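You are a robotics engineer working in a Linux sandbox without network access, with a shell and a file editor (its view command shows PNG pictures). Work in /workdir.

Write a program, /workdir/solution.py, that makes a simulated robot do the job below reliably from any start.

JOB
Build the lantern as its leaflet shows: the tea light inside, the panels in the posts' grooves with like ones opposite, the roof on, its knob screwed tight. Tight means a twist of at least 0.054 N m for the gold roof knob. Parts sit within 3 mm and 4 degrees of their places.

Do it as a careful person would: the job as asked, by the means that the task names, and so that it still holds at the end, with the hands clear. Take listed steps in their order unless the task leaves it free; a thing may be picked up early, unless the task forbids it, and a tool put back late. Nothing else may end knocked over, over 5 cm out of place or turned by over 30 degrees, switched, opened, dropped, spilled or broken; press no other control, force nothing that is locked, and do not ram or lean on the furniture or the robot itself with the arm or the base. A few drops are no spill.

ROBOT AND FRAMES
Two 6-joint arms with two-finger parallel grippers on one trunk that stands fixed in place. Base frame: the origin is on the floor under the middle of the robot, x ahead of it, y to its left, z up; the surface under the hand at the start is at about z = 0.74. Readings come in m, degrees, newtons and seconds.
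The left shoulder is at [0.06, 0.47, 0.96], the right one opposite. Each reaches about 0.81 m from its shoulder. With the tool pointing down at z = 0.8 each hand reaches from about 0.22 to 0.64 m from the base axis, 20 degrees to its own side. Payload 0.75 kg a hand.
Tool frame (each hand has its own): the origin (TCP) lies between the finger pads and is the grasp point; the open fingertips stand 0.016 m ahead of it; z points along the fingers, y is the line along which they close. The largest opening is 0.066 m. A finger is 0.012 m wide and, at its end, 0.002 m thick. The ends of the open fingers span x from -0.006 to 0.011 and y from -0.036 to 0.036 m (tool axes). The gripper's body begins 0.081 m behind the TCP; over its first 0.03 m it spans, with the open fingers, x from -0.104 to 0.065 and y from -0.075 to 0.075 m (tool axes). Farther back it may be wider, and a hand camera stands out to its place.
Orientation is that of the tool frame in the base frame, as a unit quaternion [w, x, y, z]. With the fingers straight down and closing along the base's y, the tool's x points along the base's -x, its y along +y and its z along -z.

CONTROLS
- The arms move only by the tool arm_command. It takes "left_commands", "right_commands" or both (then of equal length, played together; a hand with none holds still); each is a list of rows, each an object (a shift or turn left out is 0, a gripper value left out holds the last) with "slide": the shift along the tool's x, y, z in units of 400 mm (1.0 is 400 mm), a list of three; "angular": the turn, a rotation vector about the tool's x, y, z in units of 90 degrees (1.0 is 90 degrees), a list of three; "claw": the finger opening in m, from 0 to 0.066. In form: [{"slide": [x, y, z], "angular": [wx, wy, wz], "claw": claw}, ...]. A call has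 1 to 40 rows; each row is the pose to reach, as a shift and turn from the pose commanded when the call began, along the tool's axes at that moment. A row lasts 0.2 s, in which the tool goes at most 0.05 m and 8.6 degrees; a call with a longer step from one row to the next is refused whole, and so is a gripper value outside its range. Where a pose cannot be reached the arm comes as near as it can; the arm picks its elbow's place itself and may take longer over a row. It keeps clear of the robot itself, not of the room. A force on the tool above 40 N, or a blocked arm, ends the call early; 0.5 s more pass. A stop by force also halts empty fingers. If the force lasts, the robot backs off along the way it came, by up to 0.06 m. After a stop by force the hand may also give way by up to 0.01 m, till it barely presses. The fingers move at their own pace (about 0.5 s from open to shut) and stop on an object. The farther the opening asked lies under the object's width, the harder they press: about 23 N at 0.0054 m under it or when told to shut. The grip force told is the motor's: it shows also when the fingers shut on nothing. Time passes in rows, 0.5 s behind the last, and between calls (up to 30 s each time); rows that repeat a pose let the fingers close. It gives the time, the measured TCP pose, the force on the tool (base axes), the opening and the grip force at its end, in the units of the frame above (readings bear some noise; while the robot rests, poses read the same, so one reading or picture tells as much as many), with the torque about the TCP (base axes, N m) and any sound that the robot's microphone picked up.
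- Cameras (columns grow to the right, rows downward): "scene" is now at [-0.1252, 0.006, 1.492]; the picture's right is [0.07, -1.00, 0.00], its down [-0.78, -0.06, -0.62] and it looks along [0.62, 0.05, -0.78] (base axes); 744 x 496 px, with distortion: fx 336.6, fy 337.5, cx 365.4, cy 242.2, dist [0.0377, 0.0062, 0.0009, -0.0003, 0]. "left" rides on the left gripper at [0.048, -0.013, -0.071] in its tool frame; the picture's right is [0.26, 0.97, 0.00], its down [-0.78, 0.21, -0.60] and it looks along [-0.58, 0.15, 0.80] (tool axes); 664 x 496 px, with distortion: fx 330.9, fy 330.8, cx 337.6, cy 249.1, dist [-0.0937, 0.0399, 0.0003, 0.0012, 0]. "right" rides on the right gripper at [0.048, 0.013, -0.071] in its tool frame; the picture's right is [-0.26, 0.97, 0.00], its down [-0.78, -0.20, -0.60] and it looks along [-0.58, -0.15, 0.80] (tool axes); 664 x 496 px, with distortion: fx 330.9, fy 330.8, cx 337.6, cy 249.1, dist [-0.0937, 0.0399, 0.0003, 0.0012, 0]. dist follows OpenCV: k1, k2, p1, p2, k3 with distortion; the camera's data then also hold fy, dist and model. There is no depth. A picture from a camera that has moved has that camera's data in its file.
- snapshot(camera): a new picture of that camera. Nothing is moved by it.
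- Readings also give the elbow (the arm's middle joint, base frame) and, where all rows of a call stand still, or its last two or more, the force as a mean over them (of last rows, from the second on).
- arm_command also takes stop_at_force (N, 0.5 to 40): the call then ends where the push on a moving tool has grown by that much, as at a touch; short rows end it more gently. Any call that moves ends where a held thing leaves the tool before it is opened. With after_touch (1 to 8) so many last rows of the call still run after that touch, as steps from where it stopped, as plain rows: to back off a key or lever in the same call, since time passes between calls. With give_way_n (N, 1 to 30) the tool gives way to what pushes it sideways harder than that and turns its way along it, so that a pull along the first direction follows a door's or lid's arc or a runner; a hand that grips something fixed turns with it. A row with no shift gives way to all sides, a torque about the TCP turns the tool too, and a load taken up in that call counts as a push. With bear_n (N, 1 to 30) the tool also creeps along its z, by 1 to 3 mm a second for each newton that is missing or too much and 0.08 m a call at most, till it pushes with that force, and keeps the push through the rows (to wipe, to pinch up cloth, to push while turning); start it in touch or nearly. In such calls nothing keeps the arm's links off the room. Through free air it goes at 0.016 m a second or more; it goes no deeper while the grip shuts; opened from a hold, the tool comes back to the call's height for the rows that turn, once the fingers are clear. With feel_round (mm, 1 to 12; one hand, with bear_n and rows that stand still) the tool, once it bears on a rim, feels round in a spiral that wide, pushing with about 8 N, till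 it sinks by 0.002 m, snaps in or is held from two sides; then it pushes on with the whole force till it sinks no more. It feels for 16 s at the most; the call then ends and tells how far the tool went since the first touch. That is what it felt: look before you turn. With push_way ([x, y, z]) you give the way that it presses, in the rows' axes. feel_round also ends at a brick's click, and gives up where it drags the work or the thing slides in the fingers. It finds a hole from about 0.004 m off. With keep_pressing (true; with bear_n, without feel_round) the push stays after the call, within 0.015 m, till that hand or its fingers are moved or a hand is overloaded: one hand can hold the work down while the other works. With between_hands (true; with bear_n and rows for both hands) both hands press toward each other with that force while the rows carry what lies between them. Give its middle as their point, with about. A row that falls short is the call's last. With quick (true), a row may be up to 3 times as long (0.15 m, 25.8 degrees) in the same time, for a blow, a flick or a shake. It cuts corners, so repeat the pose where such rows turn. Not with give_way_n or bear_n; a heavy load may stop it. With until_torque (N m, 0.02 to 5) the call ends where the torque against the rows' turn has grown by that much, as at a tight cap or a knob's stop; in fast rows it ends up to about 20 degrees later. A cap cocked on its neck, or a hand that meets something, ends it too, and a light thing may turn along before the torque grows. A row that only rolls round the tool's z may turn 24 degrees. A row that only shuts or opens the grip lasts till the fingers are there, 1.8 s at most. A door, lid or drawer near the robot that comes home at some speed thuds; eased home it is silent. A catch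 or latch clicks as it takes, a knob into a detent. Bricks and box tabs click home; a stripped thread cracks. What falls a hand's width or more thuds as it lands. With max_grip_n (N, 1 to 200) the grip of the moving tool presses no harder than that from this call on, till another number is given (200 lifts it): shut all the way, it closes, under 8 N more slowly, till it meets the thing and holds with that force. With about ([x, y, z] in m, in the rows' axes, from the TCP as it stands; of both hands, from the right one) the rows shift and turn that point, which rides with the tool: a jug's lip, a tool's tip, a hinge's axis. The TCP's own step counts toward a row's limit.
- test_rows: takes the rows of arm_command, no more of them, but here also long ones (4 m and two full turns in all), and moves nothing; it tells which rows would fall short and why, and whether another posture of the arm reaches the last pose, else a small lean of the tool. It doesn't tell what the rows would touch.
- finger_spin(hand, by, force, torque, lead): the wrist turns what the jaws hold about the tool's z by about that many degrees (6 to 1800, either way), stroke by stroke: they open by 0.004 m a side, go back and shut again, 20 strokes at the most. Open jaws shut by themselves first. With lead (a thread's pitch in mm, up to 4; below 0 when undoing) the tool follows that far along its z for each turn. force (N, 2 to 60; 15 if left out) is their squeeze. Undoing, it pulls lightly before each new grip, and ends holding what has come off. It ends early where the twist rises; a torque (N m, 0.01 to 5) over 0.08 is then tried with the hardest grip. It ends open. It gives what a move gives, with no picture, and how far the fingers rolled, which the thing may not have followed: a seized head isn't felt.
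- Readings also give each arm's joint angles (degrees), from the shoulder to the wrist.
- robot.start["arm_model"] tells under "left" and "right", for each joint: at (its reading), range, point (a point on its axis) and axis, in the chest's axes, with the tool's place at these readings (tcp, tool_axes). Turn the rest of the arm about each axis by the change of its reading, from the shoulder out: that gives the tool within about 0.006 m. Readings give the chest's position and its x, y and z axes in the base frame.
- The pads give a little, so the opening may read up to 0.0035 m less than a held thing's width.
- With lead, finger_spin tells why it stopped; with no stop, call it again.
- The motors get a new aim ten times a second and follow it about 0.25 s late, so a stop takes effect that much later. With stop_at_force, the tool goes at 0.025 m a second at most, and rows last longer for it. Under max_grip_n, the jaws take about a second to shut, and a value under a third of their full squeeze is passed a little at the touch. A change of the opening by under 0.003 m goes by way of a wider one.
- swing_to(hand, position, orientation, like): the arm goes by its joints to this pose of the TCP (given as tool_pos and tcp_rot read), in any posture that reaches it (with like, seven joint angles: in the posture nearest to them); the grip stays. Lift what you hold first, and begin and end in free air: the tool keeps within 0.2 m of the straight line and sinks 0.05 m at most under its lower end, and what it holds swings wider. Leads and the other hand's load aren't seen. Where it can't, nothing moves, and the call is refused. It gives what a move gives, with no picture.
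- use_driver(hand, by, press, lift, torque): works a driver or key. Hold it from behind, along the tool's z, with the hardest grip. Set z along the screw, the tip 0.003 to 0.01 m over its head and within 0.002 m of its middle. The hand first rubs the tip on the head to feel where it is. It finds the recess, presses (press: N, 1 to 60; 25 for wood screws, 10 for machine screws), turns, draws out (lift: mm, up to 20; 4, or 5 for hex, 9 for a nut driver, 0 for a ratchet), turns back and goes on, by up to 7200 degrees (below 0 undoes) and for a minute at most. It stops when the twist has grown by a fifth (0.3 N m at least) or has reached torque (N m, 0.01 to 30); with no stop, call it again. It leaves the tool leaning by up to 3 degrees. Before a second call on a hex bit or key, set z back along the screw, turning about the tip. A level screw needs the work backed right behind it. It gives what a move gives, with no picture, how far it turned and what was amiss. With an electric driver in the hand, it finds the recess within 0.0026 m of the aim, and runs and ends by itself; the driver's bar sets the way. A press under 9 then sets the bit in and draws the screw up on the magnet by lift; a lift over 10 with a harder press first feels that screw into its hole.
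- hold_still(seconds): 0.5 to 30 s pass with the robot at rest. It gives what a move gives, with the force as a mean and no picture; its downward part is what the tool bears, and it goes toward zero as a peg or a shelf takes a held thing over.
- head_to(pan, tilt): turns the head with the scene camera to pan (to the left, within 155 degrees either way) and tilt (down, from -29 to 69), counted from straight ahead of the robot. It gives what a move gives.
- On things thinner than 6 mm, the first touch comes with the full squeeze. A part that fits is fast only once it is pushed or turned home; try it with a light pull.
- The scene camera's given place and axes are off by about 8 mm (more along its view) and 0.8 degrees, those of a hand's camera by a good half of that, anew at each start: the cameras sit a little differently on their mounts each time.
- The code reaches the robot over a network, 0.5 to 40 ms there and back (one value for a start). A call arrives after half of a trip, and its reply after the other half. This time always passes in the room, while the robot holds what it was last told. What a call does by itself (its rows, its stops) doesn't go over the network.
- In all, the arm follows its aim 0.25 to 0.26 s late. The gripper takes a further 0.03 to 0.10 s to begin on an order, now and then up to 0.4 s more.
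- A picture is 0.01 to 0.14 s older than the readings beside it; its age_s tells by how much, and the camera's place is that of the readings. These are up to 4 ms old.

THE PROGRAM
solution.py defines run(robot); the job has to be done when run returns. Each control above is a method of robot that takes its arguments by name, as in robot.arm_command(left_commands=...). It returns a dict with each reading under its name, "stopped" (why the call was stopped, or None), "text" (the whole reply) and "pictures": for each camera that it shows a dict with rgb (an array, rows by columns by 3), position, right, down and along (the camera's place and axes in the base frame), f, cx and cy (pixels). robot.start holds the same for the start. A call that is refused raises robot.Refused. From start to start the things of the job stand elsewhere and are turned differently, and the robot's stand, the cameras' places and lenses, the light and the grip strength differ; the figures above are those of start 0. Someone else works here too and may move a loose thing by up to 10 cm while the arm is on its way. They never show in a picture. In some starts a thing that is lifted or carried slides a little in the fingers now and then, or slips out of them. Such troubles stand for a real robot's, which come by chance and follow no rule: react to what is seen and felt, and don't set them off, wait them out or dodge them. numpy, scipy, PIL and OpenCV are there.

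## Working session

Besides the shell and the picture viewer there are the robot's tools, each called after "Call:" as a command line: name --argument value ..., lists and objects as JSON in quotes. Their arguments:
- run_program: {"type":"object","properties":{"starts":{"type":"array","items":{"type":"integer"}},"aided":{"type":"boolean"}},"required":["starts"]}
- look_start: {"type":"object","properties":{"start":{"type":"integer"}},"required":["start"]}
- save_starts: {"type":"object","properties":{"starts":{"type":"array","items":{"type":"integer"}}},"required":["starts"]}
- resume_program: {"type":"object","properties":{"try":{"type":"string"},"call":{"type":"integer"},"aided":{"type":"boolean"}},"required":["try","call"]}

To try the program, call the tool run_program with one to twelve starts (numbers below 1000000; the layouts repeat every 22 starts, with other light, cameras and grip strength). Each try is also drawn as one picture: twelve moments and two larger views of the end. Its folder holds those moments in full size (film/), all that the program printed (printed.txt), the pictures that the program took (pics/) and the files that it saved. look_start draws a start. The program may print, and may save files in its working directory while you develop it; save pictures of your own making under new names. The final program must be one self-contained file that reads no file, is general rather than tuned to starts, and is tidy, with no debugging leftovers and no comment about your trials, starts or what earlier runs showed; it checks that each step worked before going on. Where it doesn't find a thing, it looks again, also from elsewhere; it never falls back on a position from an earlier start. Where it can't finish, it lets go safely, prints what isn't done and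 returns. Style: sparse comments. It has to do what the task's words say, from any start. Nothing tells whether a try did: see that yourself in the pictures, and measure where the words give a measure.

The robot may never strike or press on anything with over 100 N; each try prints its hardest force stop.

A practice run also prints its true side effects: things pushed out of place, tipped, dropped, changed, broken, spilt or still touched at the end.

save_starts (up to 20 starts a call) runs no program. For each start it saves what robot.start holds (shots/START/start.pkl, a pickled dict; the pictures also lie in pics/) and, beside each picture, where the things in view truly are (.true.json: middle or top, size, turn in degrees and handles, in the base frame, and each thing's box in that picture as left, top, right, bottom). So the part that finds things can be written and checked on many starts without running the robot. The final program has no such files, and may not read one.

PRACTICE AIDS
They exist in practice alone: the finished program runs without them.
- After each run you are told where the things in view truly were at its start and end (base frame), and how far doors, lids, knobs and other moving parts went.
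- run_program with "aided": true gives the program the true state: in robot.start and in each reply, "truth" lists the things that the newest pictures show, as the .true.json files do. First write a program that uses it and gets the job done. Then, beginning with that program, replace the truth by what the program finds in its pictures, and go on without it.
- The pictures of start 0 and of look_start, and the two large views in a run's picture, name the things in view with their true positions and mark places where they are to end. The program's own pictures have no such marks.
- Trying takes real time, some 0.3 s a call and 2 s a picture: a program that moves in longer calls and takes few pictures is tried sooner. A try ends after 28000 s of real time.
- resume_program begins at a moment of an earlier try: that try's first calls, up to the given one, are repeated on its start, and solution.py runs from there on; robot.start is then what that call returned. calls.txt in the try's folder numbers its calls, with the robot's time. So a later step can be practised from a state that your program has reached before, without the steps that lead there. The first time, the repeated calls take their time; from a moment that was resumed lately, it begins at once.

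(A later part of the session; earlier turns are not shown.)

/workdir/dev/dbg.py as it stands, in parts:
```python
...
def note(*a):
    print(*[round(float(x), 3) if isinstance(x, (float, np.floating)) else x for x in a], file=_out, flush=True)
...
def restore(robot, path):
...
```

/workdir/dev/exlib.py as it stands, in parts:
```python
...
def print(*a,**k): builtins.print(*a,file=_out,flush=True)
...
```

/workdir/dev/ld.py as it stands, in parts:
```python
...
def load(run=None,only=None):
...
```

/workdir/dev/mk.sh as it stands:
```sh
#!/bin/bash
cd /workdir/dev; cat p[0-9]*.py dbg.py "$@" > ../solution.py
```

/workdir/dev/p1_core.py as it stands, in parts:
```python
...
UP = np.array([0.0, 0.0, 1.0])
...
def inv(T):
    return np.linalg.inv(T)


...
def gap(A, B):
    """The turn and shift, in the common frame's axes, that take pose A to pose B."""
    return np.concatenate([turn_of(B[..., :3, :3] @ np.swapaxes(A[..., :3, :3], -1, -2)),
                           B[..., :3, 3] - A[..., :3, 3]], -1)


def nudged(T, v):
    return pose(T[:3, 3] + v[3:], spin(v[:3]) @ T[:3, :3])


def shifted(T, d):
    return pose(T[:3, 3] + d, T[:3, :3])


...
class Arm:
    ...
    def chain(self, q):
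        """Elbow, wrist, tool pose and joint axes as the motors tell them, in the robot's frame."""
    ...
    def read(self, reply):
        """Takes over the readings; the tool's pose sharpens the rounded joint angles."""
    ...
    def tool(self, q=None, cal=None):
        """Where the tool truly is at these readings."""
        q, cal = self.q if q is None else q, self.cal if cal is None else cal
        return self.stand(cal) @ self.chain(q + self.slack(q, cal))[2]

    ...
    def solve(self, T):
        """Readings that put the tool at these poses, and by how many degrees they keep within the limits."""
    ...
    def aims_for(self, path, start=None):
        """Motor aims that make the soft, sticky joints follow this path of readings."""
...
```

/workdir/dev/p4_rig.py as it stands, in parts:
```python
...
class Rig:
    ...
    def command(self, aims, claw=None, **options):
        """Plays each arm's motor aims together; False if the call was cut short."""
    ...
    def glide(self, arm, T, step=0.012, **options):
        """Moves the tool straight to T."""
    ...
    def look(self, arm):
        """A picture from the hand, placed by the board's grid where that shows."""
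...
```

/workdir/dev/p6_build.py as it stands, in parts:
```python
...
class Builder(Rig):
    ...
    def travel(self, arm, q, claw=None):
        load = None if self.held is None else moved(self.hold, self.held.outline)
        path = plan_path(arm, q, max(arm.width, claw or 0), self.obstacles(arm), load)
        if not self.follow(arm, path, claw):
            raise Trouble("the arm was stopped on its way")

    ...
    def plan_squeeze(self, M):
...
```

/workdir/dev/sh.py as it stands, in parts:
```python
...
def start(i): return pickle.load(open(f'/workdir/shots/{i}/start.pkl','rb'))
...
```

View /workdir/runs/018_start0/film.png

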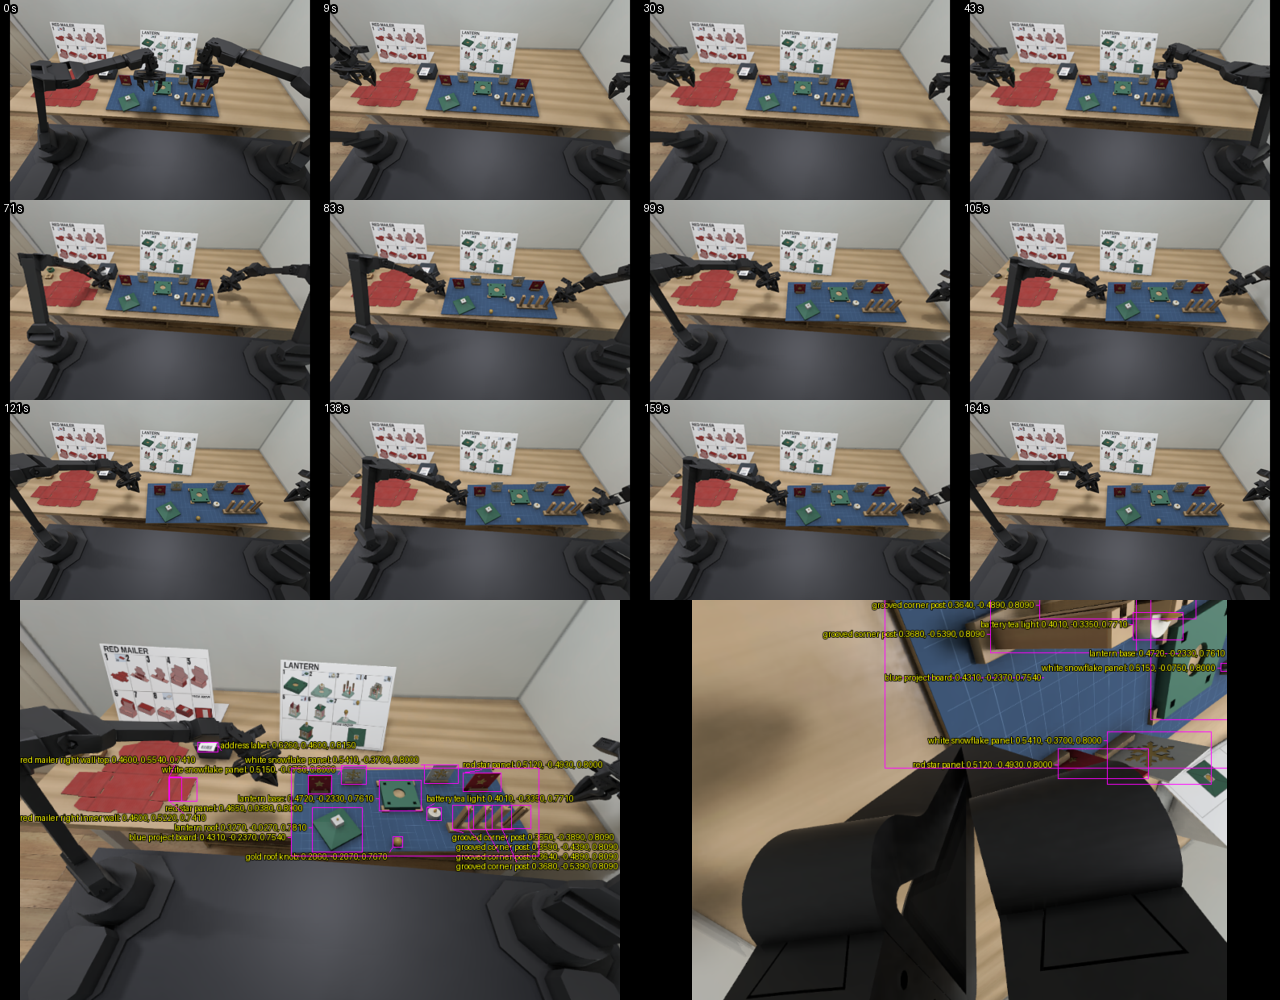

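```bash
cd /workdir; cat dev/e9.py; ls runs; grep -l "squeeze\|push" runs/*/out.txt runs/*/printed.txt 2>/dev/null
```

```text
def run(robot):
    e = Ex(robot); rig, L, Rr = e.rig, e.L, e.R
    # A: small steps
    e.sw(Rr, [-0.06, -0.07, 0.2], hand_axes(0, 10))
    rng = np.random.default_rng(1); log = []; a = Rr
    way = np.ones(6)
    for k in range(60):
        way = np.where(rng.random(6) < 0.35, -way, way)
        aim = a.q - a.sag(a.q) + way * (a.band(a.q) + rng.uniform(-0.1, 0.3, 6))
        q0 = a.q
        rig.send(a, [aim]); q1 = a.q
        rig.send(a, [aim]); log.append((q0, aim, q1, a.q, a.sag(a.q), a.band(a.q), a.force, a.torque))
    pickle.dump(log, open('fr.pkl', 'wb'))
    e.park(Rr)
    # B: knob
    a = L; P, _ = e.where('knob'); P[2] = 0.026; R = hand_axes(0); P[0] += 0.002
    e.sw(a, P + [0, 0, 0.16], R); rig.grip(a, 0.045)
    e.gl(a, P + [0, 0, 0.05], R, fix=0); p = rig.look(a)
    f = Fit(KNOB, pose([P[0], P[1], 0]), play(shift=(3, 3, 0)), [p]); note('knob', f.T[:3, 3] * 1e3, f.support)
    P[:2] = f.T[:2, 3] + [0.002, 0]
    e.gl(a, P, R, step=0.006); rig.grip(a, 0); H = inv(a.tool()) @ f.T
    e.gl(a, P + [0, 0, 0.1], R, fix=0)
    Q, yaw = e.where('roof'); Q[2] = 0
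    e.gl(a, Q + [0, 0, 0.12], R, fix=0, step=0.03); p = rig.look(a)
    f = Fit(KNOB, a.tool() @ H, play((3, 3, 0), (1.5, 1.5, 1), (0, 0, 0.017)), [p]); H = inv(a.tool()) @ f.T; note('held', H, f.support)
    r = Fit(ROOF, upright(Q, yaw), play((0, 0, 2), (2, 2, 0)), [p], [(KNOB, f.T)]); note('roof', r.T[:3, 3] * 1e3, r.support)
    def at(z): return shifted(pose(r.T[:3, 3], f.T[:3, :3] if 0 else about(2, yaw_of(f.T))), [0, 0, z]) @ inv(H)
    def foot(): return (a.tool() @ H)[:3, 3] * 1e3 - r.T[:3, 3] * 1e3
    rig.glide(a, at(0.066), 0.008); rig.look(a)
    for k in range(6):
        rig.glide(a, at(0.062)); note('foot', foot())
        if np.linalg.norm(foot()[:2]) < 0.5: break
    for k in range(3):
        rig.follow(a, [a.q + [0, 0.3, 0, 0, 0, 0], a.q + [0, 0.6, 0, 0, 0, 0]]) if k == 0 else rig.send(a, [a.aim + [0, 0.4, 0, 0, 0, 0]] * 2)
        note('dip', foot(), a.force, e.snd())
    rig.look(a); e.tell('left', 'knob', 'roof')
    for k, (by, kw) in enumerate([(180, {}), (720, {}), (1800, {}), (1800, {})]):
        rep = rig.take(robot.finger_spin(hand='left', by=by, lead=1.0, force=15, **kw))
        note([l for l in rep['text'].split('\n') if not l.startswith(('right', 'chest', 'head', 'left_'))], rep['stopped'], foot(), a.q, a.force)
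        rig.look(a); e.tell('left', 'knob', 'roof')
    T = shifted(a.tool(), [0, 0, 0.03]); rig.swing(a, a.solve(T)[0]); rig.look(a)
    e.gl(a, T[:3, 3] + [0, 0, 0.1], T[:3, :3], fix=0)
    e.park(L)
    # C: squeeze and slide the board
    def both(targets, n, claw=None):
        cmd = {}
        for a, T in zip((L, Rr), targets):
            T0 = a.goal; d = gap(T0, T); a.goal = T
            path = a.solve(np.array([nudged(T0, d * k / n) for k in range(1, n + 1)]))[0]
            q = a.q; a.q = a.solve(T0)[0]; aims = a.aims_for(path); a.q = q
            cmd[a.name + '_commands'] = a.rows(aims, claw); a.aim = aims[-1]
        rig.take(robot.arm_command(**cmd))
        note('both', *[x for a in (L, Rr) for x in (a.goal[:3, 3] * 1e3, a.tool()[:3, 3] * 1e3, a.force)], e.snd())
    for a in (L, Rr):
        g = -a.sign; R = hand_axes(0, 0, -g * 30); tip = np.array([-0.02, g * 0.375, -0.008]); T = pose(tip - R @ [0.002, 0, 0.016], R)
        note(R[:, 2])
        e.sw(a, T[:3, 3] + [0, 0, 0.15], R); rig.grip(a, 0)
        e.gl(a, T[:3, 3] + [0, 0, 0.03], R, fix=0); rig.look(a); e.gl(a, T[:3, 3], R); a.goal = T
    for k in range(3):
        both([shifted(a.goal, [0, a.sign * 0.012, 0]) for a in (L, Rr)], 4); e.tell('scene', 'board')
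    rig.look(L); rig.look(Rr)
    for k in range(4):
        both([shifted(a.goal, [-0.025, -0.02, 0]) for a in (L, Rr)], 6); e.tell('scene', 'board')
    for k in range(4):
        both([shifted(a.goal, [0.025, 0.02, 0]) for a in (L, Rr)], 6); e.tell('scene', 'board')
    both([shifted(a.goal, [0, -a.sign * 0.036, 0]) for a in (L, Rr)], 6)
    both([shifted(a.goal, [0, 0, 0.15]) for a in (L, Rr)], 8)
003_start10
004_start0
005_start19
006_start1
006_start3
007_start19
008_start19
009_start19
010_start19
011_start19
012_start19
013_start0
014_start0
015_start0
016_start10
016_start21
017_start0
018_start0
runs/010_start19/out.txt
runs/012_start19/out.txt
runs/018_start0/out.txt
```

```bash
cd /workdir; grep -n "both\|board" runs/015_start0/out.txt runs/014_start0/out.txt runs/013_start0/out.txt | cut -c1-260 | head -60; ls runs/014_start0 | head -40
```

```text
runs/013_start0/out.txt:100:both [-18.   371.     5.86] [-17.89 370.19   6.6 ] [ 7.9  0.3 -3.7] [ -18.   -371.      5.86] [ -17.3  -370.59    4.95] [-5.8 -0.7  3. ] []
runs/013_start0/out.txt:101:both [-18.   359.     5.86] [-16.51 368.92   5.72] [ 5.9  9.4 -3.4] [ -18.   -359.      5.86] [ -14.92 -369.4     4.59] [-5.3 -8.8  3. ] []
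runs/013_start0/out.txt:102:both [-18.   347.     5.86] [-15.4  368.72   4.8 ] [ 2.3 18.6 -2.2] [ -18.   -347.      5.86] [ -13.7  -368.91    2.85] [ -8.  -18.7   4.3] []
runs/013_start0/out.txt:107:both [-43.   327.     5.86] [-33.69 356.27   6.47] [11.3 21.6 -6.1] [ -43.   -367.      5.86] [ -37.31 -381.25    3.09] [ 11.4 -12.3 -10.5] []
runs/013_start0/out.txt:108:both [-68.   307.     5.86] [-55.6  338.04   5.23] [11.1 25.  -4.1] [ -68.   -387.      5.86] [ -63.08 -399.81    3.2 ] [  9.3 -13.6  -6.6] []
runs/013_start0/out.txt:109:both [-93.   287.     5.86] [-78.81 318.61   4.62] [10.6 26.3 -5. ] [ -93.   -407.      5.86] [ -88.44 -419.39    3.36] [  7.9 -15.8  -7.3] []
runs/013_start0/out.txt:110:both [-118.    267.      5.86] [-102.31  297.8     3.9 ] [10.4 27.2 -5.2] [-118.   -427.      5.86] [-114.17 -440.17    3.29] [  8.1 -15.2 -13.9] []
runs/013_start0/out.txt:111:both [-93.   287.     5.86] [-102.1   296.13    1.79] [1.2 1.6 8. ] [ -93.   -407.      5.86] [-110.71 -440.78    2.87] [ 1.5 -1.8  2.5] ['stops so far: 1, the hardest at 40 N', 'stopped in row 5 (right hand): the force on the tool 
runs/013_start0/out.txt:112:both [-68.   307.     5.86] [-78.23 315.8    6.4 ] [-5.7 -1.   3.1] [ -68.   -387.      5.86] [ -94.18 -435.55    3.13] [-14.8 -15.3   4.7] ['stops so far: 1, the hardest at 40 N']
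runs/013_start0/out.txt:113:both [-43.   327.     5.86] [-53.39 336.29   7.6 ] [-6.6  0.7  2.8] [ -43.   -367.      5.86] [ -65.08 -418.18    3.18] [-15.6 -17.8  12. ] ['stops so far: 1, the hardest at 40 N']
runs/013_start0/out.txt:114:both [-18.   347.     5.86] [-38.07 348.35   7.4 ] [ 5.   0.3 -0.4] [ -18.   -347.      5.86] [ -49.28 -408.65    3.23] [1.  0.9 0. ] ['stops so far: 2, the hardest at 40 N', 'stopped in row 6 (right hand): the force on the tool pas
runs/013_start0/out.txt:115:both [-18.   383.     5.86] [-41.84 382.18   6.22] [-0.6 -0.6 -1.1] [ -18.   -383.      5.86] [ -52.93 -445.13    9.29] [ 2.6  0.1 -3.9] ['stops so far: 2, the hardest at 40 N']
runs/013_start0/out.txt:116:both [-18.   383.   155.86] [-44.3  378.44 162.94] [-0.4  0.5 -4.2] [ -18.   -383.    155.86] [ -52.41 -440.45  159.98] [-0.7  0.4 -3.7] ['stops so far: 2, the hardest at 40 N']
calls.txt
film
film.png
fr.pkl
out.txt
pics
printed.txt
solution.py
```

```bash
cd /workdir/dev; cat sh.py; cat > t.py <<'E'
exec(open('p1_core.py').read())
import pickle
np.set_printoptions(precision=3, suppress=True, linewidth=200)
st = pickle.load(open('../shots/0/start.pkl','rb'))
a = Arm('right', st)
log = pickle.load(open('../runs/013_start0/fr.pkl','rb'))
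E=[];Tq=[]
for q0, aim, q1, q, sag, band, F, M in log:
    e,w,T,ax = a.chain(q)
    pts = [a.shoulder,a.shoulder,e,w,w,w]
    tau = np.array([x@(M+np.cross(T[:3,3]-p,F)) for x,p in zip(ax,pts)])
    E.append(aim-q+sag); Tq.append(tau)
E=np.array(E);Tq=np.array(Tq)
for j in range(6):
    c=np.polyfit(E[:,j],Tq[:,j],1); print(j,c,'deg/Nm',1/c[0],'Nm/rad',c[0]*57.3,'res',np.std(Tq[:,j]-np.polyval(c,E[:,j])), 'range', np.ptp(Tq[:,j]))
print(np.linalg.lstsq(np.c_[E,np.ones(len(E))],Tq,rcond=None)[0].T)
E
python3 t.py
```

```text
exec(open('ld.py').read().split("if __name__")[0])
import json
def start(i): return pickle.load(open(f'/workdir/shots/{i}/start.pkl','rb'))
def truths(i):
    o=[]
    for f in sorted(glob.glob(f'/workdir/shots/{i}/pics/*.true.json')):
        d=json.load(open(f)); d=d if isinstance(d,list) else d['things']
        for t in d:
            if not any(t['name']==u['name'] and t['centre']==u['centre'] for u in o): o.append(t)
    return o
def board(i):
    for t in truths(i):
        if t['name']=='white snowflake panel':
            pass
    ps=[t['centre'] for t in truths(i) if 'post' in t['name'] and t['yaw']==90]
    return np.array([ps[0][0]+0.09,ps[0][1]+0.245,0.752])
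0 [-0.789  0.045] deg/Nm -1.268223116149203 Nm/rad -45.18132438240371 res 0.3024295628634414 range 1.5436406094671107
1 [-0.208  0.382] deg/Nm -4.819024647857742 Nm/rad -11.890372883955312 res 1.1967613617474966 range 3.818018338049471
2 [-1.583  0.488] deg/Nm -0.6316050501935867 Nm/rad -90.72125053850911 res 1.9726119617768427 range 6.942111249611307
3 [-0.215  0.003] deg/Nm -4.646110039269461 Nm/rad -12.332897739333282 res 0.11150806370399118 range 0.5175434652837636
4 [-1.584 -0.328] deg/Nm -0.6313866842547108 Nm/rad -90.75262660573362 res 1.6182247419845417 range 5.86991509534334
5 [-0.062  0.006] deg/Nm -16.131586171109728 Nm/rad -3.5520375611060078 res 0.02430988100641879 range 0.11559569369679007
[[-0.716 -0.079  0.092 -0.312  0.343 -0.164  0.084]
 [-0.324 -0.181 -2.455 -0.186 -3.726  1.091  0.197]
 [-0.107  0.774 -3.381 -0.057 -6.235  2.125 -0.33 ]
 [-0.275 -0.005 -0.137 -0.263 -0.168 -0.015  0.014]
 [-0.068  0.921 -2.218  0.014 -4.495  1.478 -0.453]
 [ 0.001 -0.001 -0.011 -0.011 -0.007 -0.066  0.007]]
```

```bash
cd /workdir/dev; cat >> t.py <<'E'
W=np.array([np.r_[l[6],l[7]] for l in log])
print('wrench per deg'); A=np.linalg.lstsq(np.c_[E,np.ones(len(E))],W,rcond=None); print(A[0].T, np.sqrt(A[1]/60))
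J=np.array([np.r_[np.cross(x,T[:3,3]-p),x] for x,p in zip(ax,pts)]).T
print(np.linalg.inv(J.T)); print(np.linalg.pinv(J[:3].T)); print(np.corrcoef(E.T)); print(E.std(0), q); print(np.c_[E,W][:20])
E
python3 t.py
```

```text
0 [-0.789  0.045] deg/Nm -1.268223116149203 Nm/rad -45.18132438240371 res 0.3024295628634414 range 1.5436406094671107
1 [-0.208  0.382] deg/Nm -4.819024647857742 Nm/rad -11.890372883955312 res 1.1967613617474966 range 3.818018338049471
2 [-1.583  0.488] deg/Nm -0.6316050501935867 Nm/rad -90.72125053850911 res 1.9726119617768427 range 6.942111249611307
3 [-0.215  0.003] deg/Nm -4.646110039269461 Nm/rad -12.332897739333282 res 0.11150806370399118 range 0.5175434652837636
4 [-1.584 -0.328] deg/Nm -0.6313866842547108 Nm/rad -90.75262660573362 res 1.6182247419845417 range 5.86991509534334
5 [-0.062  0.006] deg/Nm -16.131586171109728 Nm/rad -3.5520375611060078 res 0.02430988100641879 range 0.11559569369679007
[[-0.716 -0.079  0.092 -0.312  0.343 -0.164  0.084]
 [-0.324 -0.181 -2.455 -0.186 -3.726  1.091  0.197]
 [-0.107  0.774 -3.381 -0.057 -6.235  2.125 -0.33 ]
 [-0.275 -0.005 -0.137 -0.263 -0.168 -0.015  0.014]
 [-0.068  0.921 -2.218  0.014 -4.495  1.478 -0.453]
 [ 0.001 -0.001 -0.011 -0.011 -0.007 -0.066  0.007]]
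wrench per deg
[[ 1.052 -3.086  7.034  0.227 14.465 -4.976  1.394]
 [-0.798 -3.544  7.805 -0.676 16.507 -6.213  1.765]
 [ 0.531  0.261  4.471  0.218  6.861 -2.219 -0.386]
 [ 0.013  0.004  0.017 -0.049 -0.003  0.08   0.009]
 [-0.053 -0.005 -0.016 -0.122 -0.006 -0.11  -0.02 ]
 [ 0.004  0.001  0.013 -0.001  0.007  0.074 -0.007]] [2.79  3.252 1.507 0.083 0.079 0.028]
[[-1.366  4.233 -7.724 -0.021  3.42  -1.537]
 [ 1.225  4.721 -8.615 -0.015  3.949  1.032]
 [-0.     0.608 -4.457 -0.019  3.845 -0.19 ]
 [-0.244 -0.938  1.687  0.677 -1.501 -0.106]
 [-0.273  0.849 -1.571  0.741  1.379 -0.27 ]
 [ 0.001 -0.062  0.113 -0.003 -0.1   -0.995]]
[[-1.199  0.795 -1.443 -0.453 -2.127  0.   ]
 [ 1.092  0.846 -1.563  0.381 -2.291  0.   ]
 [ 0.007 -1.549 -0.524 -0.02   0.368 -0.   ]]
[[ 1.     0.221 -0.027 -0.221 -0.037 -0.143]
 [ 0.221  1.    -0.123 -0.129  0.195  0.153]
 [-0.027 -0.123  1.     0.099 -0.578 -0.166]
 [-0.221 -0.129  0.099  1.    -0.084 -0.155]
 [-0.037  0.195 -0.578 -0.084  1.     0.028]
 [-0.143  0.153 -0.166 -0.155  0.028  1.   ]]
[0.129 1.186 0.399 0.152 0.252 0.222] [48.12  42.416 42.11  -2.817 95.655 47.396]
[[ 0.103  1.191 -0.264  0.116 -0.044  0.19  -8.1   -9.6   -2.2    0.03  -0.04   0.03 ]
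 [-0.191  0.896  0.654  0.049 -0.289  0.248  1.9    0.7    2.    -0.14   0.13   0.03 ]
 [-0.029  0.959  0.596 -0.224 -0.24   0.324 -3.    -3.6    0.     0.13  -0.07   0.02 ]
 [ 0.042  1.067  0.663  0.181 -0.366  0.342  0.1   -0.6    2.    -0.06  -0.01  -0.01 ]
 [-0.178  1.184  0.603  0.296 -0.015  0.114  1.7    3.1    2.3    0.05  -0.12   0.01 ]
 [ 0.104 -1.305  0.499  0.197 -0.011 -0.275  9.    10.7    1.3    0.03  -0.08   0.01 ]
 [ 0.036 -1.253  0.517  0.035  0.11  -0.328  8.9   10.2    1.8    0.14  -0.03  -0.02 ]
 [ 0.288  1.295  0.007 -0.099  0.154  0.358 -2.9   -5.    -0.4    0.05  -0.14   0.05 ]
 [-0.1    1.186  0.38  -0.024  0.025  0.205 -1.7   -1.4    1.7    0.13  -0.06   0.02 ]
 [-0.107 -1.219 -0.196 -0.136 -0.355  0.318  0.4    1.1   -2.6   -0.09   0.07   0.   ]
 [-0.058 -1.169 -0.293  0.078 -0.236  0.228 -0.3   -1.4   -3.8    0.05   0.03   0.02 ]
 [-0.106 -1.341 -0.099 -0.08  -0.331  0.295 -0.2   -0.6   -3.8    0.12  -0.07   0.01 ]
 [-0.016 -0.872 -0.114 -0.281  0.141 -0.222  9.4   11.4    1.2   -0.13   0.13  -0.06 ]
 [ 0.248 -1.299  0.062 -0.178 -0.51   0.073 -0.9   -0.7   -4.4    0.12  -0.05  -0.02 ]
 [-0.033 -1.201 -0.09   0.046 -0.201 -0.148  5.7    7.5    0.    -0.04   0.12  -0.06 ]
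 [-0.048 -1.029 -0.087  0.018  0.305  0.234  6.2    7.8    0.5    0.13  -0.07   0.07 ]
 [-0.081 -1.232 -0.272 -0.127  0.007  0.313  0.7    1.    -3.4   -0.01   0.    -0.02 ]
 [-0.076 -0.97  -0.458  0.046  0.301  0.01   5.4    6.1   -0.2   -0.15   0.06  -0.06 ]
 [ 0.152  1.146 -0.204  0.015 -0.246 -0.119 -8.6   -9.7   -3.6    0.04  -0.11  -0.01 ]
 [-0.23  -1.299  0.504  0.172 -0.391 -0.066  7.7    9.4    0.6   -0.09   0.    -0.02 ]]
```

```bash
cd /workdir/dev; cat > e12.py <<'E'


def run(robot):
    b = restore(robot, '/workdir/runs/018_start0/state_survey.pkl'); log = []
    goals = b.plan_squeeze(np.eye(4))
    for arm, T in goals.items():
        b.travel(arm, arm.solve(shifted(T, 0.04 * UP))[0], 0); b.look(arm); b.glide(arm, T, 0.008)
    def where():
        t = [t for t in robot.snapshot(camera='scene')['truth'] if 'lantern base' in t['name']]; note('BOARD', t[0]['centre'], t[0]['yaw'])
    last = dict(goals); lift = dict.fromkeys(goals, 0.0)
    def step(sq, dx, dy=0, z=0):
        aims = {}
        for arm, T in goals.items():
            lift[arm] = np.clip(lift[arm] + 0.8 * (T[2, 3] - arm.tool()[2, 3]), -0.02, 0.02)
            goal = shifted(T, [dx, dy + arm.sign * sq, lift[arm] + z])
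            path = arm.solve(np.array([nudged(last[arm], gap(last[arm], goal) * k / 4) for k in range(5)]))[0]
            aims[arm], last[arm] = arm.aims_for(path[1:], path[0]), goal
        ok = b.command(aims)
        log.append([(a.aim, a.q, a.force, a.torque, a.sag(a.q), a.band(a.q), a.way) for a in goals])
        note("  push", sq, dx, *[x for arm in goals for x in ((arm.tool() - goals[arm])[:3, 3] * 1e3, lift[arm] * 1e3, arm.force.round())])
    for sq in (0.008, 0.014, 0.02, 0.026, 0.032, 0.038): step(sq, 0)
    where()
    for dx in (-0.015, -0.03, -0.05, -0.07): step(0.038, dx)
    where()
    for dx in (-0.05, -0.03, -0.015, 0): step(0.038, dx)
    where()
    for sq in (0.032, 0.026, 0.02, 0.014, 0.008, 0): step(sq, 0)
    pickle.dump(log, open('sq.pkl', 'wb'))
E
./mk.sh e12.py; grep -n "" ../runs/018_start0/calls.txt | sed -n 20,27p | cut -c1-150
```

```text
20:20 43.0 s snapshot
21:21 49.4 s arm_command
22:22 49.4 s snapshot
23:23 53.2 s arm_command
24:24 66.3 s arm_command
25:25 66.3 s snapshot
26:26 68.2 s arm_command
27:27 71.4 s arm_command
```

Call:
resume_program --try "018_start0" --call 23 --aided true

```text
start 0: the program crashed; ended at 74 s after 13 calls; force stops 0; side effects: lantern board is still touched; picture: runs/019_start0/film.png
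truly, at the start (base frame, m): battery tea light middle [0.46, -0.081, 0.771], turned 3.0 degrees; grooved corner post middle [0.41, -0.125, 0.809], turned 0.0 degrees; grooved corner post middle [0.41, -0.175, 0.809], turned 0.0 degrees; grooved corner post middle [0.41, -0.225, 0.809], turned 90.0 degrees; grooved corner post middle [0.41, -0.275, 0.809], turned -90.0 degrees; white snowflake panel middle [0.599, 0.17, 0.8], turned -90.0 degrees; red star panel middle [0.559, -0.25, 0.8], turned -90.0 degrees; white snowflake panel middle [0.599, -0.13, 0.8], turned -90.0 degrees; red star panel middle [0.559, 0.29, 0.8], turned -90.0 degrees; lantern roof middle [0.403, 0.241, 0.781], turned -149.0 degrees; gold roof knob middle [0.356, 0.063, 0.767], turned -175.0 degrees; blue project board middle [0.5, 0.02, 0.754], turned -90.0 degrees; lantern base middle [0.54, 0.02, 0.761], turned -90.0 degrees
truly, at the end (base frame, m): battery tea light middle [0.46, -0.081, 0.771], turned 3.0 degrees; grooved corner post middle [0.41, -0.125, 0.809], turned 0.0 degrees; grooved corner post middle [0.41, -0.175, 0.809], turned 0.0 degrees; grooved corner post middle [0.41, -0.225, 0.809], turned 90.0 degrees; grooved corner post middle [0.41, -0.275, 0.809], turned -90.0 degrees; white snowflake panel middle [0.599, 0.17, 0.8], turned -90.0 degrees; red star panel middle [0.559, -0.25, 0.8], turned -90.0 degrees; white snowflake panel middle [0.599, -0.13, 0.8], turned -90.0 degrees; red star panel middle [0.559, 0.29, 0.8], turned -90.0 degrees; lantern roof middle [0.403, 0.241, 0.781], turned -149.0 degrees; gold roof knob middle [0.356, 0.063, 0.767], turned -175.0 degrees; red mailer right inner wall middle [0.46, 0.522, 0.741], turned to 0.0 degrees (shut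 90.0, open 0.0); address label middle [0.626, 0.46, 0.815], turned -90.0 degrees; red mailer right wall top middle [0.46, 0.554, 0.741], turned to 0.0 degrees (shut 90.0, open 0.0); label feeder middle [0.666, 0.46, 0.777], turned -90.0 degrees; red mailer right outer wall middle [0.46, 0.587, 0.741], turned to -0.0 degrees (shut 90.0, open 0.0)
truly, parts that move: red mailer right front ear turns from 90 (shut) to 0 (open) degrees: -0 at the start, -0 to -0 on the way, -0 at the end; red mailer right wall top turns from 90 (shut) to 0 (open) degrees: 0 at the start, 0 to 0 on the way, 0 at the end; red mailer right outer wall turns from 90 (shut) to 0 (open) degrees: -0 at the start, -0 to -0 on the way, -0 at the end; red mailer right inner wall turns from 90 (shut) to 0 (open) degrees: 0 at the start, 0 to 0 on the way, 0 at the end; red mailer front wall turns from 90 (shut) to 0 (open) degrees: 0 at the start, 0 to 0 on the way, 0 at the end
Traceback (most recent call last):
  File "solution.py", line 1456, in run
    where()
    ~~~~~^^
  File "solution.py", line 1443, in where
    t = [t for t in robot.snapshot(camera='scene')['truth'] if 'lantern base' in t['name']]; note('BOARD', t[0]['centre'], t[0]['yaw'])
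                                                                                                           ~^^^
IndexError: list index out of range
```

```bash
cd /workdir/dev; cat ../runs/019_start0/out.txt | grep -v "^  pic"; sed -i "s/if 'lantern base' in t\['name'\]\]; note('BOARD', t\[0\]\['centre'\], t\[0\]\['yaw'\])/if 'post' in t['name'] or 'base' in t['name'] or 'panel' in t['name']]; note('BOARD', [(u['centre'], u['yaw']) for u in t[:2]])/" e12.py; ./mk.sh e12.py
```

```text
squeeze at 0.586 -0.0 [30, 30]
look left miss [-0.09  0.15 -0.06  0.6  -1.    0.73]
look right miss [ 0.02  0.06 -0.07  0.49  0.74  1.69]
  push 0.008 0 [ 0.51 -6.71 -1.5 ] -0.12 [ 2. -0.  2.] [0.71 7.82 1.2 ] 0.727 [-1. -1. -4.]
  push 0.014 0 [-0.78 -8.01 -1.83] 1.078 [ 6.  4. -4.] [ 2.37  8.05 -0.91] -0.233 [-7. -6.  3.]
  push 0.02 0 [-0.31 -8.   -1.42] 2.545 [ 6.  9. -6.] [ 3.66  8.05 -0.98] 0.495 [ 2. -8. -4.]
  push 0.026 0 [ 0.1  -8.01 -1.44] 3.681 [ 6. 13. -5.] [ 4.97  8.37 -0.73] 1.275 [  1. -15.  -4.]
  push 0.032 0 [ 0.16 -8.1  -1.44] 4.831 [ 3. 16. -5.] [ 5.35  8.55 -0.76] 1.861 [ -1. -18.  -4.]
  push 0.038 0 [ 0.33 -8.22 -1.46] 5.985 [ 2. 21.  0.] [ 5.72  8.52 -0.81] 2.472 [ -6. -23.   0.]
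```

Call:
resume_program --try "018_start0" --call 23 --aided true

```text
start 0: the program ran to its end; ended at 94 s after 33 calls; force stops 2, the hardest at 40 N; side effects: lantern board is still touched; picture: runs/020_start0/film.png
truly, at the start (base frame, m): battery tea light middle [0.46, -0.081, 0.771], turned 3.0 degrees; grooved corner post middle [0.41, -0.125, 0.809], turned 0.0 degrees; grooved corner post middle [0.41, -0.175, 0.809], turned 0.0 degrees; grooved corner post middle [0.41, -0.225, 0.809], turned 90.0 degrees; grooved corner post middle [0.41, -0.275, 0.809], turned -90.0 degrees; white snowflake panel middle [0.599, 0.17, 0.8], turned -90.0 degrees; red star panel middle [0.559, -0.25, 0.8], turned -90.0 degrees; white snowflake panel middle [0.599, -0.13, 0.8], turned -90.0 degrees; red star panel middle [0.559, 0.29, 0.8], turned -90.0 degrees; lantern roof middle [0.403, 0.241, 0.781], turned -149.0 degrees; gold roof knob middle [0.356, 0.063, 0.767], turned -175.0 degrees; blue project board middle [0.5, 0.02, 0.754], turned -90.0 degrees; lantern base middle [0.54, 0.02, 0.761], turned -90.0 degrees
truly, at the end (base frame, m): battery tea light middle [0.483, -0.081, 0.771], turned 6.0 degrees; grooved corner post middle [0.435, -0.127, 0.809], turned 3.0 degrees; grooved corner post middle [0.437, -0.176, 0.809], turned 3.0 degrees; grooved corner post middle [0.439, -0.226, 0.809], turned 92.0 degrees; grooved corner post middle [0.441, -0.276, 0.809], turned -88.0 degrees; white snowflake panel middle [0.609, 0.176, 0.8], turned -88.0 degrees; red star panel middle [0.587, -0.246, 0.8], turned -88.0 degrees; white snowflake panel middle [0.622, -0.124, 0.8], turned -88.0 degrees; red star panel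 middle [0.564, 0.294, 0.8], turned -88.0 degrees; lantern roof middle [0.413, 0.239, 0.781], turned -147.0 degrees; gold roof knob middle [0.373, 0.059, 0.767], turned -173.0 degrees; red mailer right inner wall middle [0.46, 0.522, 0.741], turned to 0.0 degrees (shut 90.0, open 0.0); address label middle [0.626, 0.46, 0.815], turned -90.0 degrees; red mailer right wall top middle [0.46, 0.554, 0.741], turned to 0.0 degrees (shut 90.0, open 0.0); label feeder middle [0.666, 0.46, 0.777], turned -90.0 degrees; red mailer right outer wall middle [0.46, 0.587, 0.741], turned to -0.0 degrees (shut 90.0, open 0.0)
truly, parts that move: red mailer right front ear turns from 90 (shut) to 0 (open) degrees: -0 at the start, -0 to -0 on the way, -0 at the end; red mailer front wall turns from 90 (shut) to 0 (open) degrees: 0 at the start, 0 to 0 on the way, 0 at the end; red mailer right wall top turns from 90 (shut) to 0 (open) degrees: 0 at the start, 0 to 0 on the way, 0 at the end; red mailer right outer wall turns from 90 (shut) to 0 (open) degrees: -0 at the start, -0 to -0 on the way, -0 at the end; red mailer right inner wall turns from 90 (shut) to 0 (open) degrees: 0 at the start, 0 to 0 on the way, 0 at the end
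```

```bash
cd /workdir/dev; cat ../runs/020_start0/out.txt | grep -v "^  pic"
```

```text
squeeze at 0.586 -0.0 [30, 30]
look left miss [-0.12  0.19 -0.06  0.57 -0.99  0.83]
look right miss [ 0.    0.05 -0.05  0.49  0.92  1.58]
  push 0.008 0 [-0.25 -6.76 -0.89] 0.256 [ 6. -0. -4.] [2.38 7.97 2.47] 0.666 [ 2.  1. -3.]
  push 0.014 0 [-0.5  -8.04 -0.51] 0.969 [ 4.  4. -4.] [ 3.42  8.09 -1.5 ] -1.313 [-5. -5.  3.]
  push 0.02 0 [ 0.33 -7.96 -0.91] 1.38 [ 5.  9. -4.] [ 3.41  8.35 -1.71] -0.115 [ 2. -9. -6.]
  push 0.026 0 [ 0.68 -8.06 -1.03] 2.106 [ 5. 14. -3.] [ 3.6   8.48 -1.67] 1.254 [  0. -13.  -4.]
  push 0.032 0 [ 0.88 -8.17 -1.03] 2.934 [ 4. 16. -3.] [ 3.97  8.56 -1.6 ] 2.588 [ -4. -17.  -4.]
  push 0.038 0 [ 1.13 -8.3  -1.04] 3.759 [ 2. 21. -0.] [ 4.46  8.75 -1.62] 3.868 [ -5. -22.  -0.]
BOARD [([0.41, -0.125, 0.809], 0.0), ([0.41, -0.175, 0.809], 0.0)]
  push 0.038 -0.015 [-6.96 -8.41  2.65] 4.595 [14. 21. -6.] [-5.34  8.49  2.29] 5.168 [ 12. -22.  -4.]
  push 0.038 -0.03 [-19.33  -8.35   3.11] 2.471 [12. 24. -4.] [-17.65   8.71   3.31] 3.336 [ 12. -22.  -3.]
  push 0.038 -0.05 [-37.96  -8.61   1.37] -0.021 [13. 24. -2.] [-36.21   8.1    1.92] 0.686 [ 12. -24.  -3.]
  push 0.038 -0.07 [-56.61  -8.87   0.41] -1.114 [14. 26. -4.] [-55.99   8.21   0.53] -0.848 [ 12. -26.  -3.]
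BOARD [([0.406, -0.126, 0.809], 1.0), ([0.406, -0.176, 0.809], 1.0)]
cut short stopped in row 4 (right hand): the force on the tool passed its limit at 40 N (the readings are from after the stop); the commanded pose is now the measured one ['time_s: 79.6', "left joints allow a turn about the tool's z of: [140.0, -210.0]", "right joints allow a turn about the tool's z of: [200.0, -140.0]", 'stops so far: 1, the hardest at 40 N', 'stopped in row 4 (right hand): the force on the tool passed its limit at 40 N (the readings are from after the stop); the commanded pose is now the measured one']
  push 0.038 -0.05 [-52.6   -9.45  -5.3 ] -1.442 [-1. -0.  3.] [-52.45   8.53  -5.35] -1.27 [-1. -0.  2.]
cut short stopped in row 4 (right hand): the force on the tool passed its limit at 40 N (the readings are from after the stop); the commanded pose is now the measured one ['time_s: 82.2', "left joints allow a turn about the tool's z of: [140.0, -200.0]", "right joints allow a turn about the tool's z of: [200.0, -140.0]", 'stops so far: 2, the hardest at 40 N', 'stopped in row 4 (right hand): the force on the tool passed its limit at 40 N (the readings are from after the stop); the commanded pose is now the measured one']
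  push 0.038 -0.03 [-38.63  -6.76  -3.72] 2.802 [-1.  0. -2.] [-42.17   9.82  -5.22] 3.013 [ 1. -1.  0.]
  push 0.038 -0.015 [-10.04  -4.43   3.93] 5.779 [-9. 21.  2.] [-15.87  12.17  -4.67] 7.188 [ -9. -17.  -8.]
  push 0.038 0 [ 3.12 -6.14  0.47] 2.639 [-13.  19.   4.] [-1.28 10.21 -2.22] 10.922 [-12. -18.  -7.]
BOARD [([0.437, -0.126, 0.811], 3.0), ([0.439, -0.176, 0.811], 4.0)]
  push 0.032 0 [ 3.92 -6.67  0.74] 2.264 [-9. 15.  2.] [-3.46  9.84 -2.45] 12.696 [ 10. -12. -15.]
  push 0.026 0 [ 4.   -6.97  0.96] 1.668 [-6. 12.  2.] [-0.99 22.52 14.9 ] 14.652 [ 4.  1. -4.]
  push 0.02 0 [ 3.04 -6.58  1.39] 0.897 [-2.  7. -0.] [-0.9  21.03  6.32] 2.735 [-3.  1.  8.]
  push 0.014 0 [ 2.28 -6.57  1.59] -0.214 [-6.  4.  3.] [ 0.48 20.23  6.23] -2.318 [-5.  3. 14.]
  push 0.008 0 [ 1.16 -6.47  0.4 ] -1.488 [-6.  0.  3.] [ 1.74 18.61  6.06] -7.305 [-9.  5. 19.]
  push 0 0 [1.58 1.07 0.48] -1.805 [-6. -0.  2.] [ 4.06 13.05  6.09] -12.154 [-8.  6. 22.]
```

```bash
cd /workdir/dev; cat > t.py <<'E'
exec(open('p1_core.py').read())
import pickle
np.set_printoptions(precision=2, suppress=True, linewidth=200)
st = pickle.load(open('../shots/0/start.pkl','rb'))
log = pickle.load(open('../runs/020_start0/sq.pkl','rb'))
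for k,name in enumerate(('left','right')):
    a = Arm(name, st)
    for l in log[:10]+log[12:14]:
        aim,q,F,M,sag,band,way = l[k]
        e,w,T,ax = a.chain(q)
        pts = [a.shoulder,a.shoulder,e,w,w,w]
        tau = np.array([x@(M+np.cross(T[:3,3]-p,F)) for x,p in zip(ax,pts)])
        print(name, 'defl', q-aim-sag, 'tau', tau, 'F', F, M)
    print(q, band)
E
python3 t.py
```

```text
left defl [-0.21  1.32 -0.19 -0.41 -0.26 -0.02] tau [-0.42  0.74 -1.49  0.11 -1.3  -0.03] F [ 6.  -0.1 -4.5] [ 0.07 -0.02 -0.02]
left defl [-0.84  1.39 -0.23 -0.59  0.06 -0.24] tau [-2.24  0.96 -0.71 -0.52 -1.11 -0.  ] F [ 3.8  4.5 -3.8] [-0.04  0.09 -0.05]
left defl [-1.48  1.4  -0.19 -0.98 -0.12 -0.31] tau [-4.22  0.7  -1.11 -1.05 -1.57 -0.06] F [ 4.7  9.  -3.6] [-0.03  0.13 -0.14]
left defl [-2.1   1.4  -0.13 -1.45 -0.22 -0.32] tau [-6.4   0.34 -1.31 -1.61 -1.96 -0.04] F [ 4.7 13.9 -2.8] [ 0.02  0.14 -0.12]
left defl [-2.73  1.39 -0.04 -1.88 -0.28 -0.56] tau [-7.39  0.57 -0.98 -2.   -2.04 -0.05] F [ 3.9 16.3 -3. ] [ 0.06  0.13 -0.13]
left defl [-3.35  1.38  0.04 -2.37 -0.33 -0.59] tau [-9.17 -0.37 -0.94 -2.54 -1.94 -0.13] F [ 2.3 20.8 -0.1] [ 0.06  0.15 -0.22]
left defl [-3.26  1.24 -0.64 -2.51 -1.03 -0.43] tau [-9.95 -0.21 -4.36 -2.23 -4.43 -0.23] F [13.5 21.  -5.8] [ 0.34  0.06 -0.28]
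left defl [-3.33  0.86 -0.64 -2.38 -1.43 -0.66] tau [-10.79  -0.7   -4.34  -2.36  -4.53  -0.26] F [12.3 23.9 -4.3] [ 0.31  0.04 -0.3 ]
left defl [-3.43  0.75 -0.71 -2.32 -1.59 -0.76] tau [-10.34  -1.78  -5.35  -1.88  -4.79  -0.26] F [13.4 23.6 -2.5] [ 0.31  0.   -0.28]
left defl [-3.48  0.75 -0.94 -2.6  -1.63 -0.32] tau [-11.04  -1.47  -5.56  -2.    -5.34  -0.26] F [14.2 26.5 -3.7] [ 0.33  0.08 -0.32]
left defl [-3.52 -1.31  1.06 -1.53 -1.26 -1.05] tau [-8.36  0.51  2.77 -3.13 -0.47 -0.1 ] F [-9.2 21.1  2.3] [ 0.31 -0.17 -0.01]
left defl [-3.23 -1.21  0.99 -1.66 -0.76 -0.32] tau [-7.62  0.77  4.11 -3.1   0.62  0.03] F [-13.2  19.3   3.7] [ 0.25 -0.12  0.1 ]
[ -1.64  39.22  97.5   37.44  49.78 -25.75] [0.19 1.2  0.45 0.25 0.28 0.33]
right defl [-0.15  1.14  0.26 -0.66  0.03  0.07] tau [ 0.18  1.11 -0.04 -0.04 -0.3  -0.05] F [ 2.   0.7 -3.2] [0.04 0.07 0.1 ]
right defl [-0.95 -1.01  0.39 -0.37 -0.18 -0.28] tau [-1.38 -0.36  1.33 -0.76  0.7  -0.1 ] F [-4.6 -4.7  3.2] [-0.02  0.12  0.18]
right defl [-1.51  1.4   0.47 -1.03 -0.22 -0.33] tau [-4.09  2.42  0.66 -1.31 -1.23 -0.04] F [ 2.3 -8.8 -5.9] [-0.03  0.13  0.12]
right defl [-2.13  1.46  0.54 -1.57 -0.22 -0.47] tau [-5.8   1.88  1.04 -1.87 -1.13 -0.1 ] F [  0.5 -13.3  -3.7] [-0.05  0.17  0.21]
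right defl [-2.73  1.52  0.59 -2.18 -0.21 -0.45] tau [-6.98  2.9   3.02 -2.63 -0.57 -0.12] F [ -4.2 -17.2  -3.7] [-0.07  0.19  0.23]
right defl [-3.33  1.53  0.74 -2.65 -0.36 -0.52] tau [-8.88  1.61  2.69 -3.05 -0.69 -0.16] F [ -4.8 -21.7  -0.4] [-0.15  0.21  0.28]
right defl [-3.49  1.36 -0.53 -2.33 -0.91 -0.27] tau [-10.55  -0.02  -3.24  -2.25  -4.09  -0.27] F [ 12.  -21.6  -4.5] [-0.32  0.09  0.33]
right defl [-3.62  1.04 -0.65 -2.16 -1.05 -0.45] tau [-10.17  -0.73  -3.53  -2.    -4.07  -0.3 ] F [ 11.6 -21.5  -2.8] [-0.31  0.07  0.35]
right defl [-3.89  0.92 -0.83 -2.36 -0.9  -0.37] tau [-10.77  -0.8   -3.88  -1.95  -4.58  -0.28] F [ 12.5 -23.7  -3.1] [-0.32  0.09  0.34]
right defl [-4.07  0.78 -0.61 -2.09 -1.15 -0.32] tau [-11.07  -1.02  -4.02  -1.9   -4.93  -0.36] F [ 12.5 -25.9  -2.7] [-0.27  0.06  0.41]
right defl [-2.25 -0.17  1.08 -2.28 -1.01 -1.04] tau [-6.16  5.41  5.67 -3.28 -0.38 -0.23] F [ -9.2 -17.3  -8. ] [-0.37 -0.22  0.13]
right defl [-2.33 -0.08  1.06 -2.59 -0.89 -0.93] tau [-6.68  5.64  6.4  -3.57  0.15 -0.19] F [-11.5 -18.4  -7.3] [-0.34 -0.22  0.09]
[  3.63  38.89  98.57  39.44  46.11 -24.36] [0.19 1.2  0.45 0.25 0.28 0.33]
```

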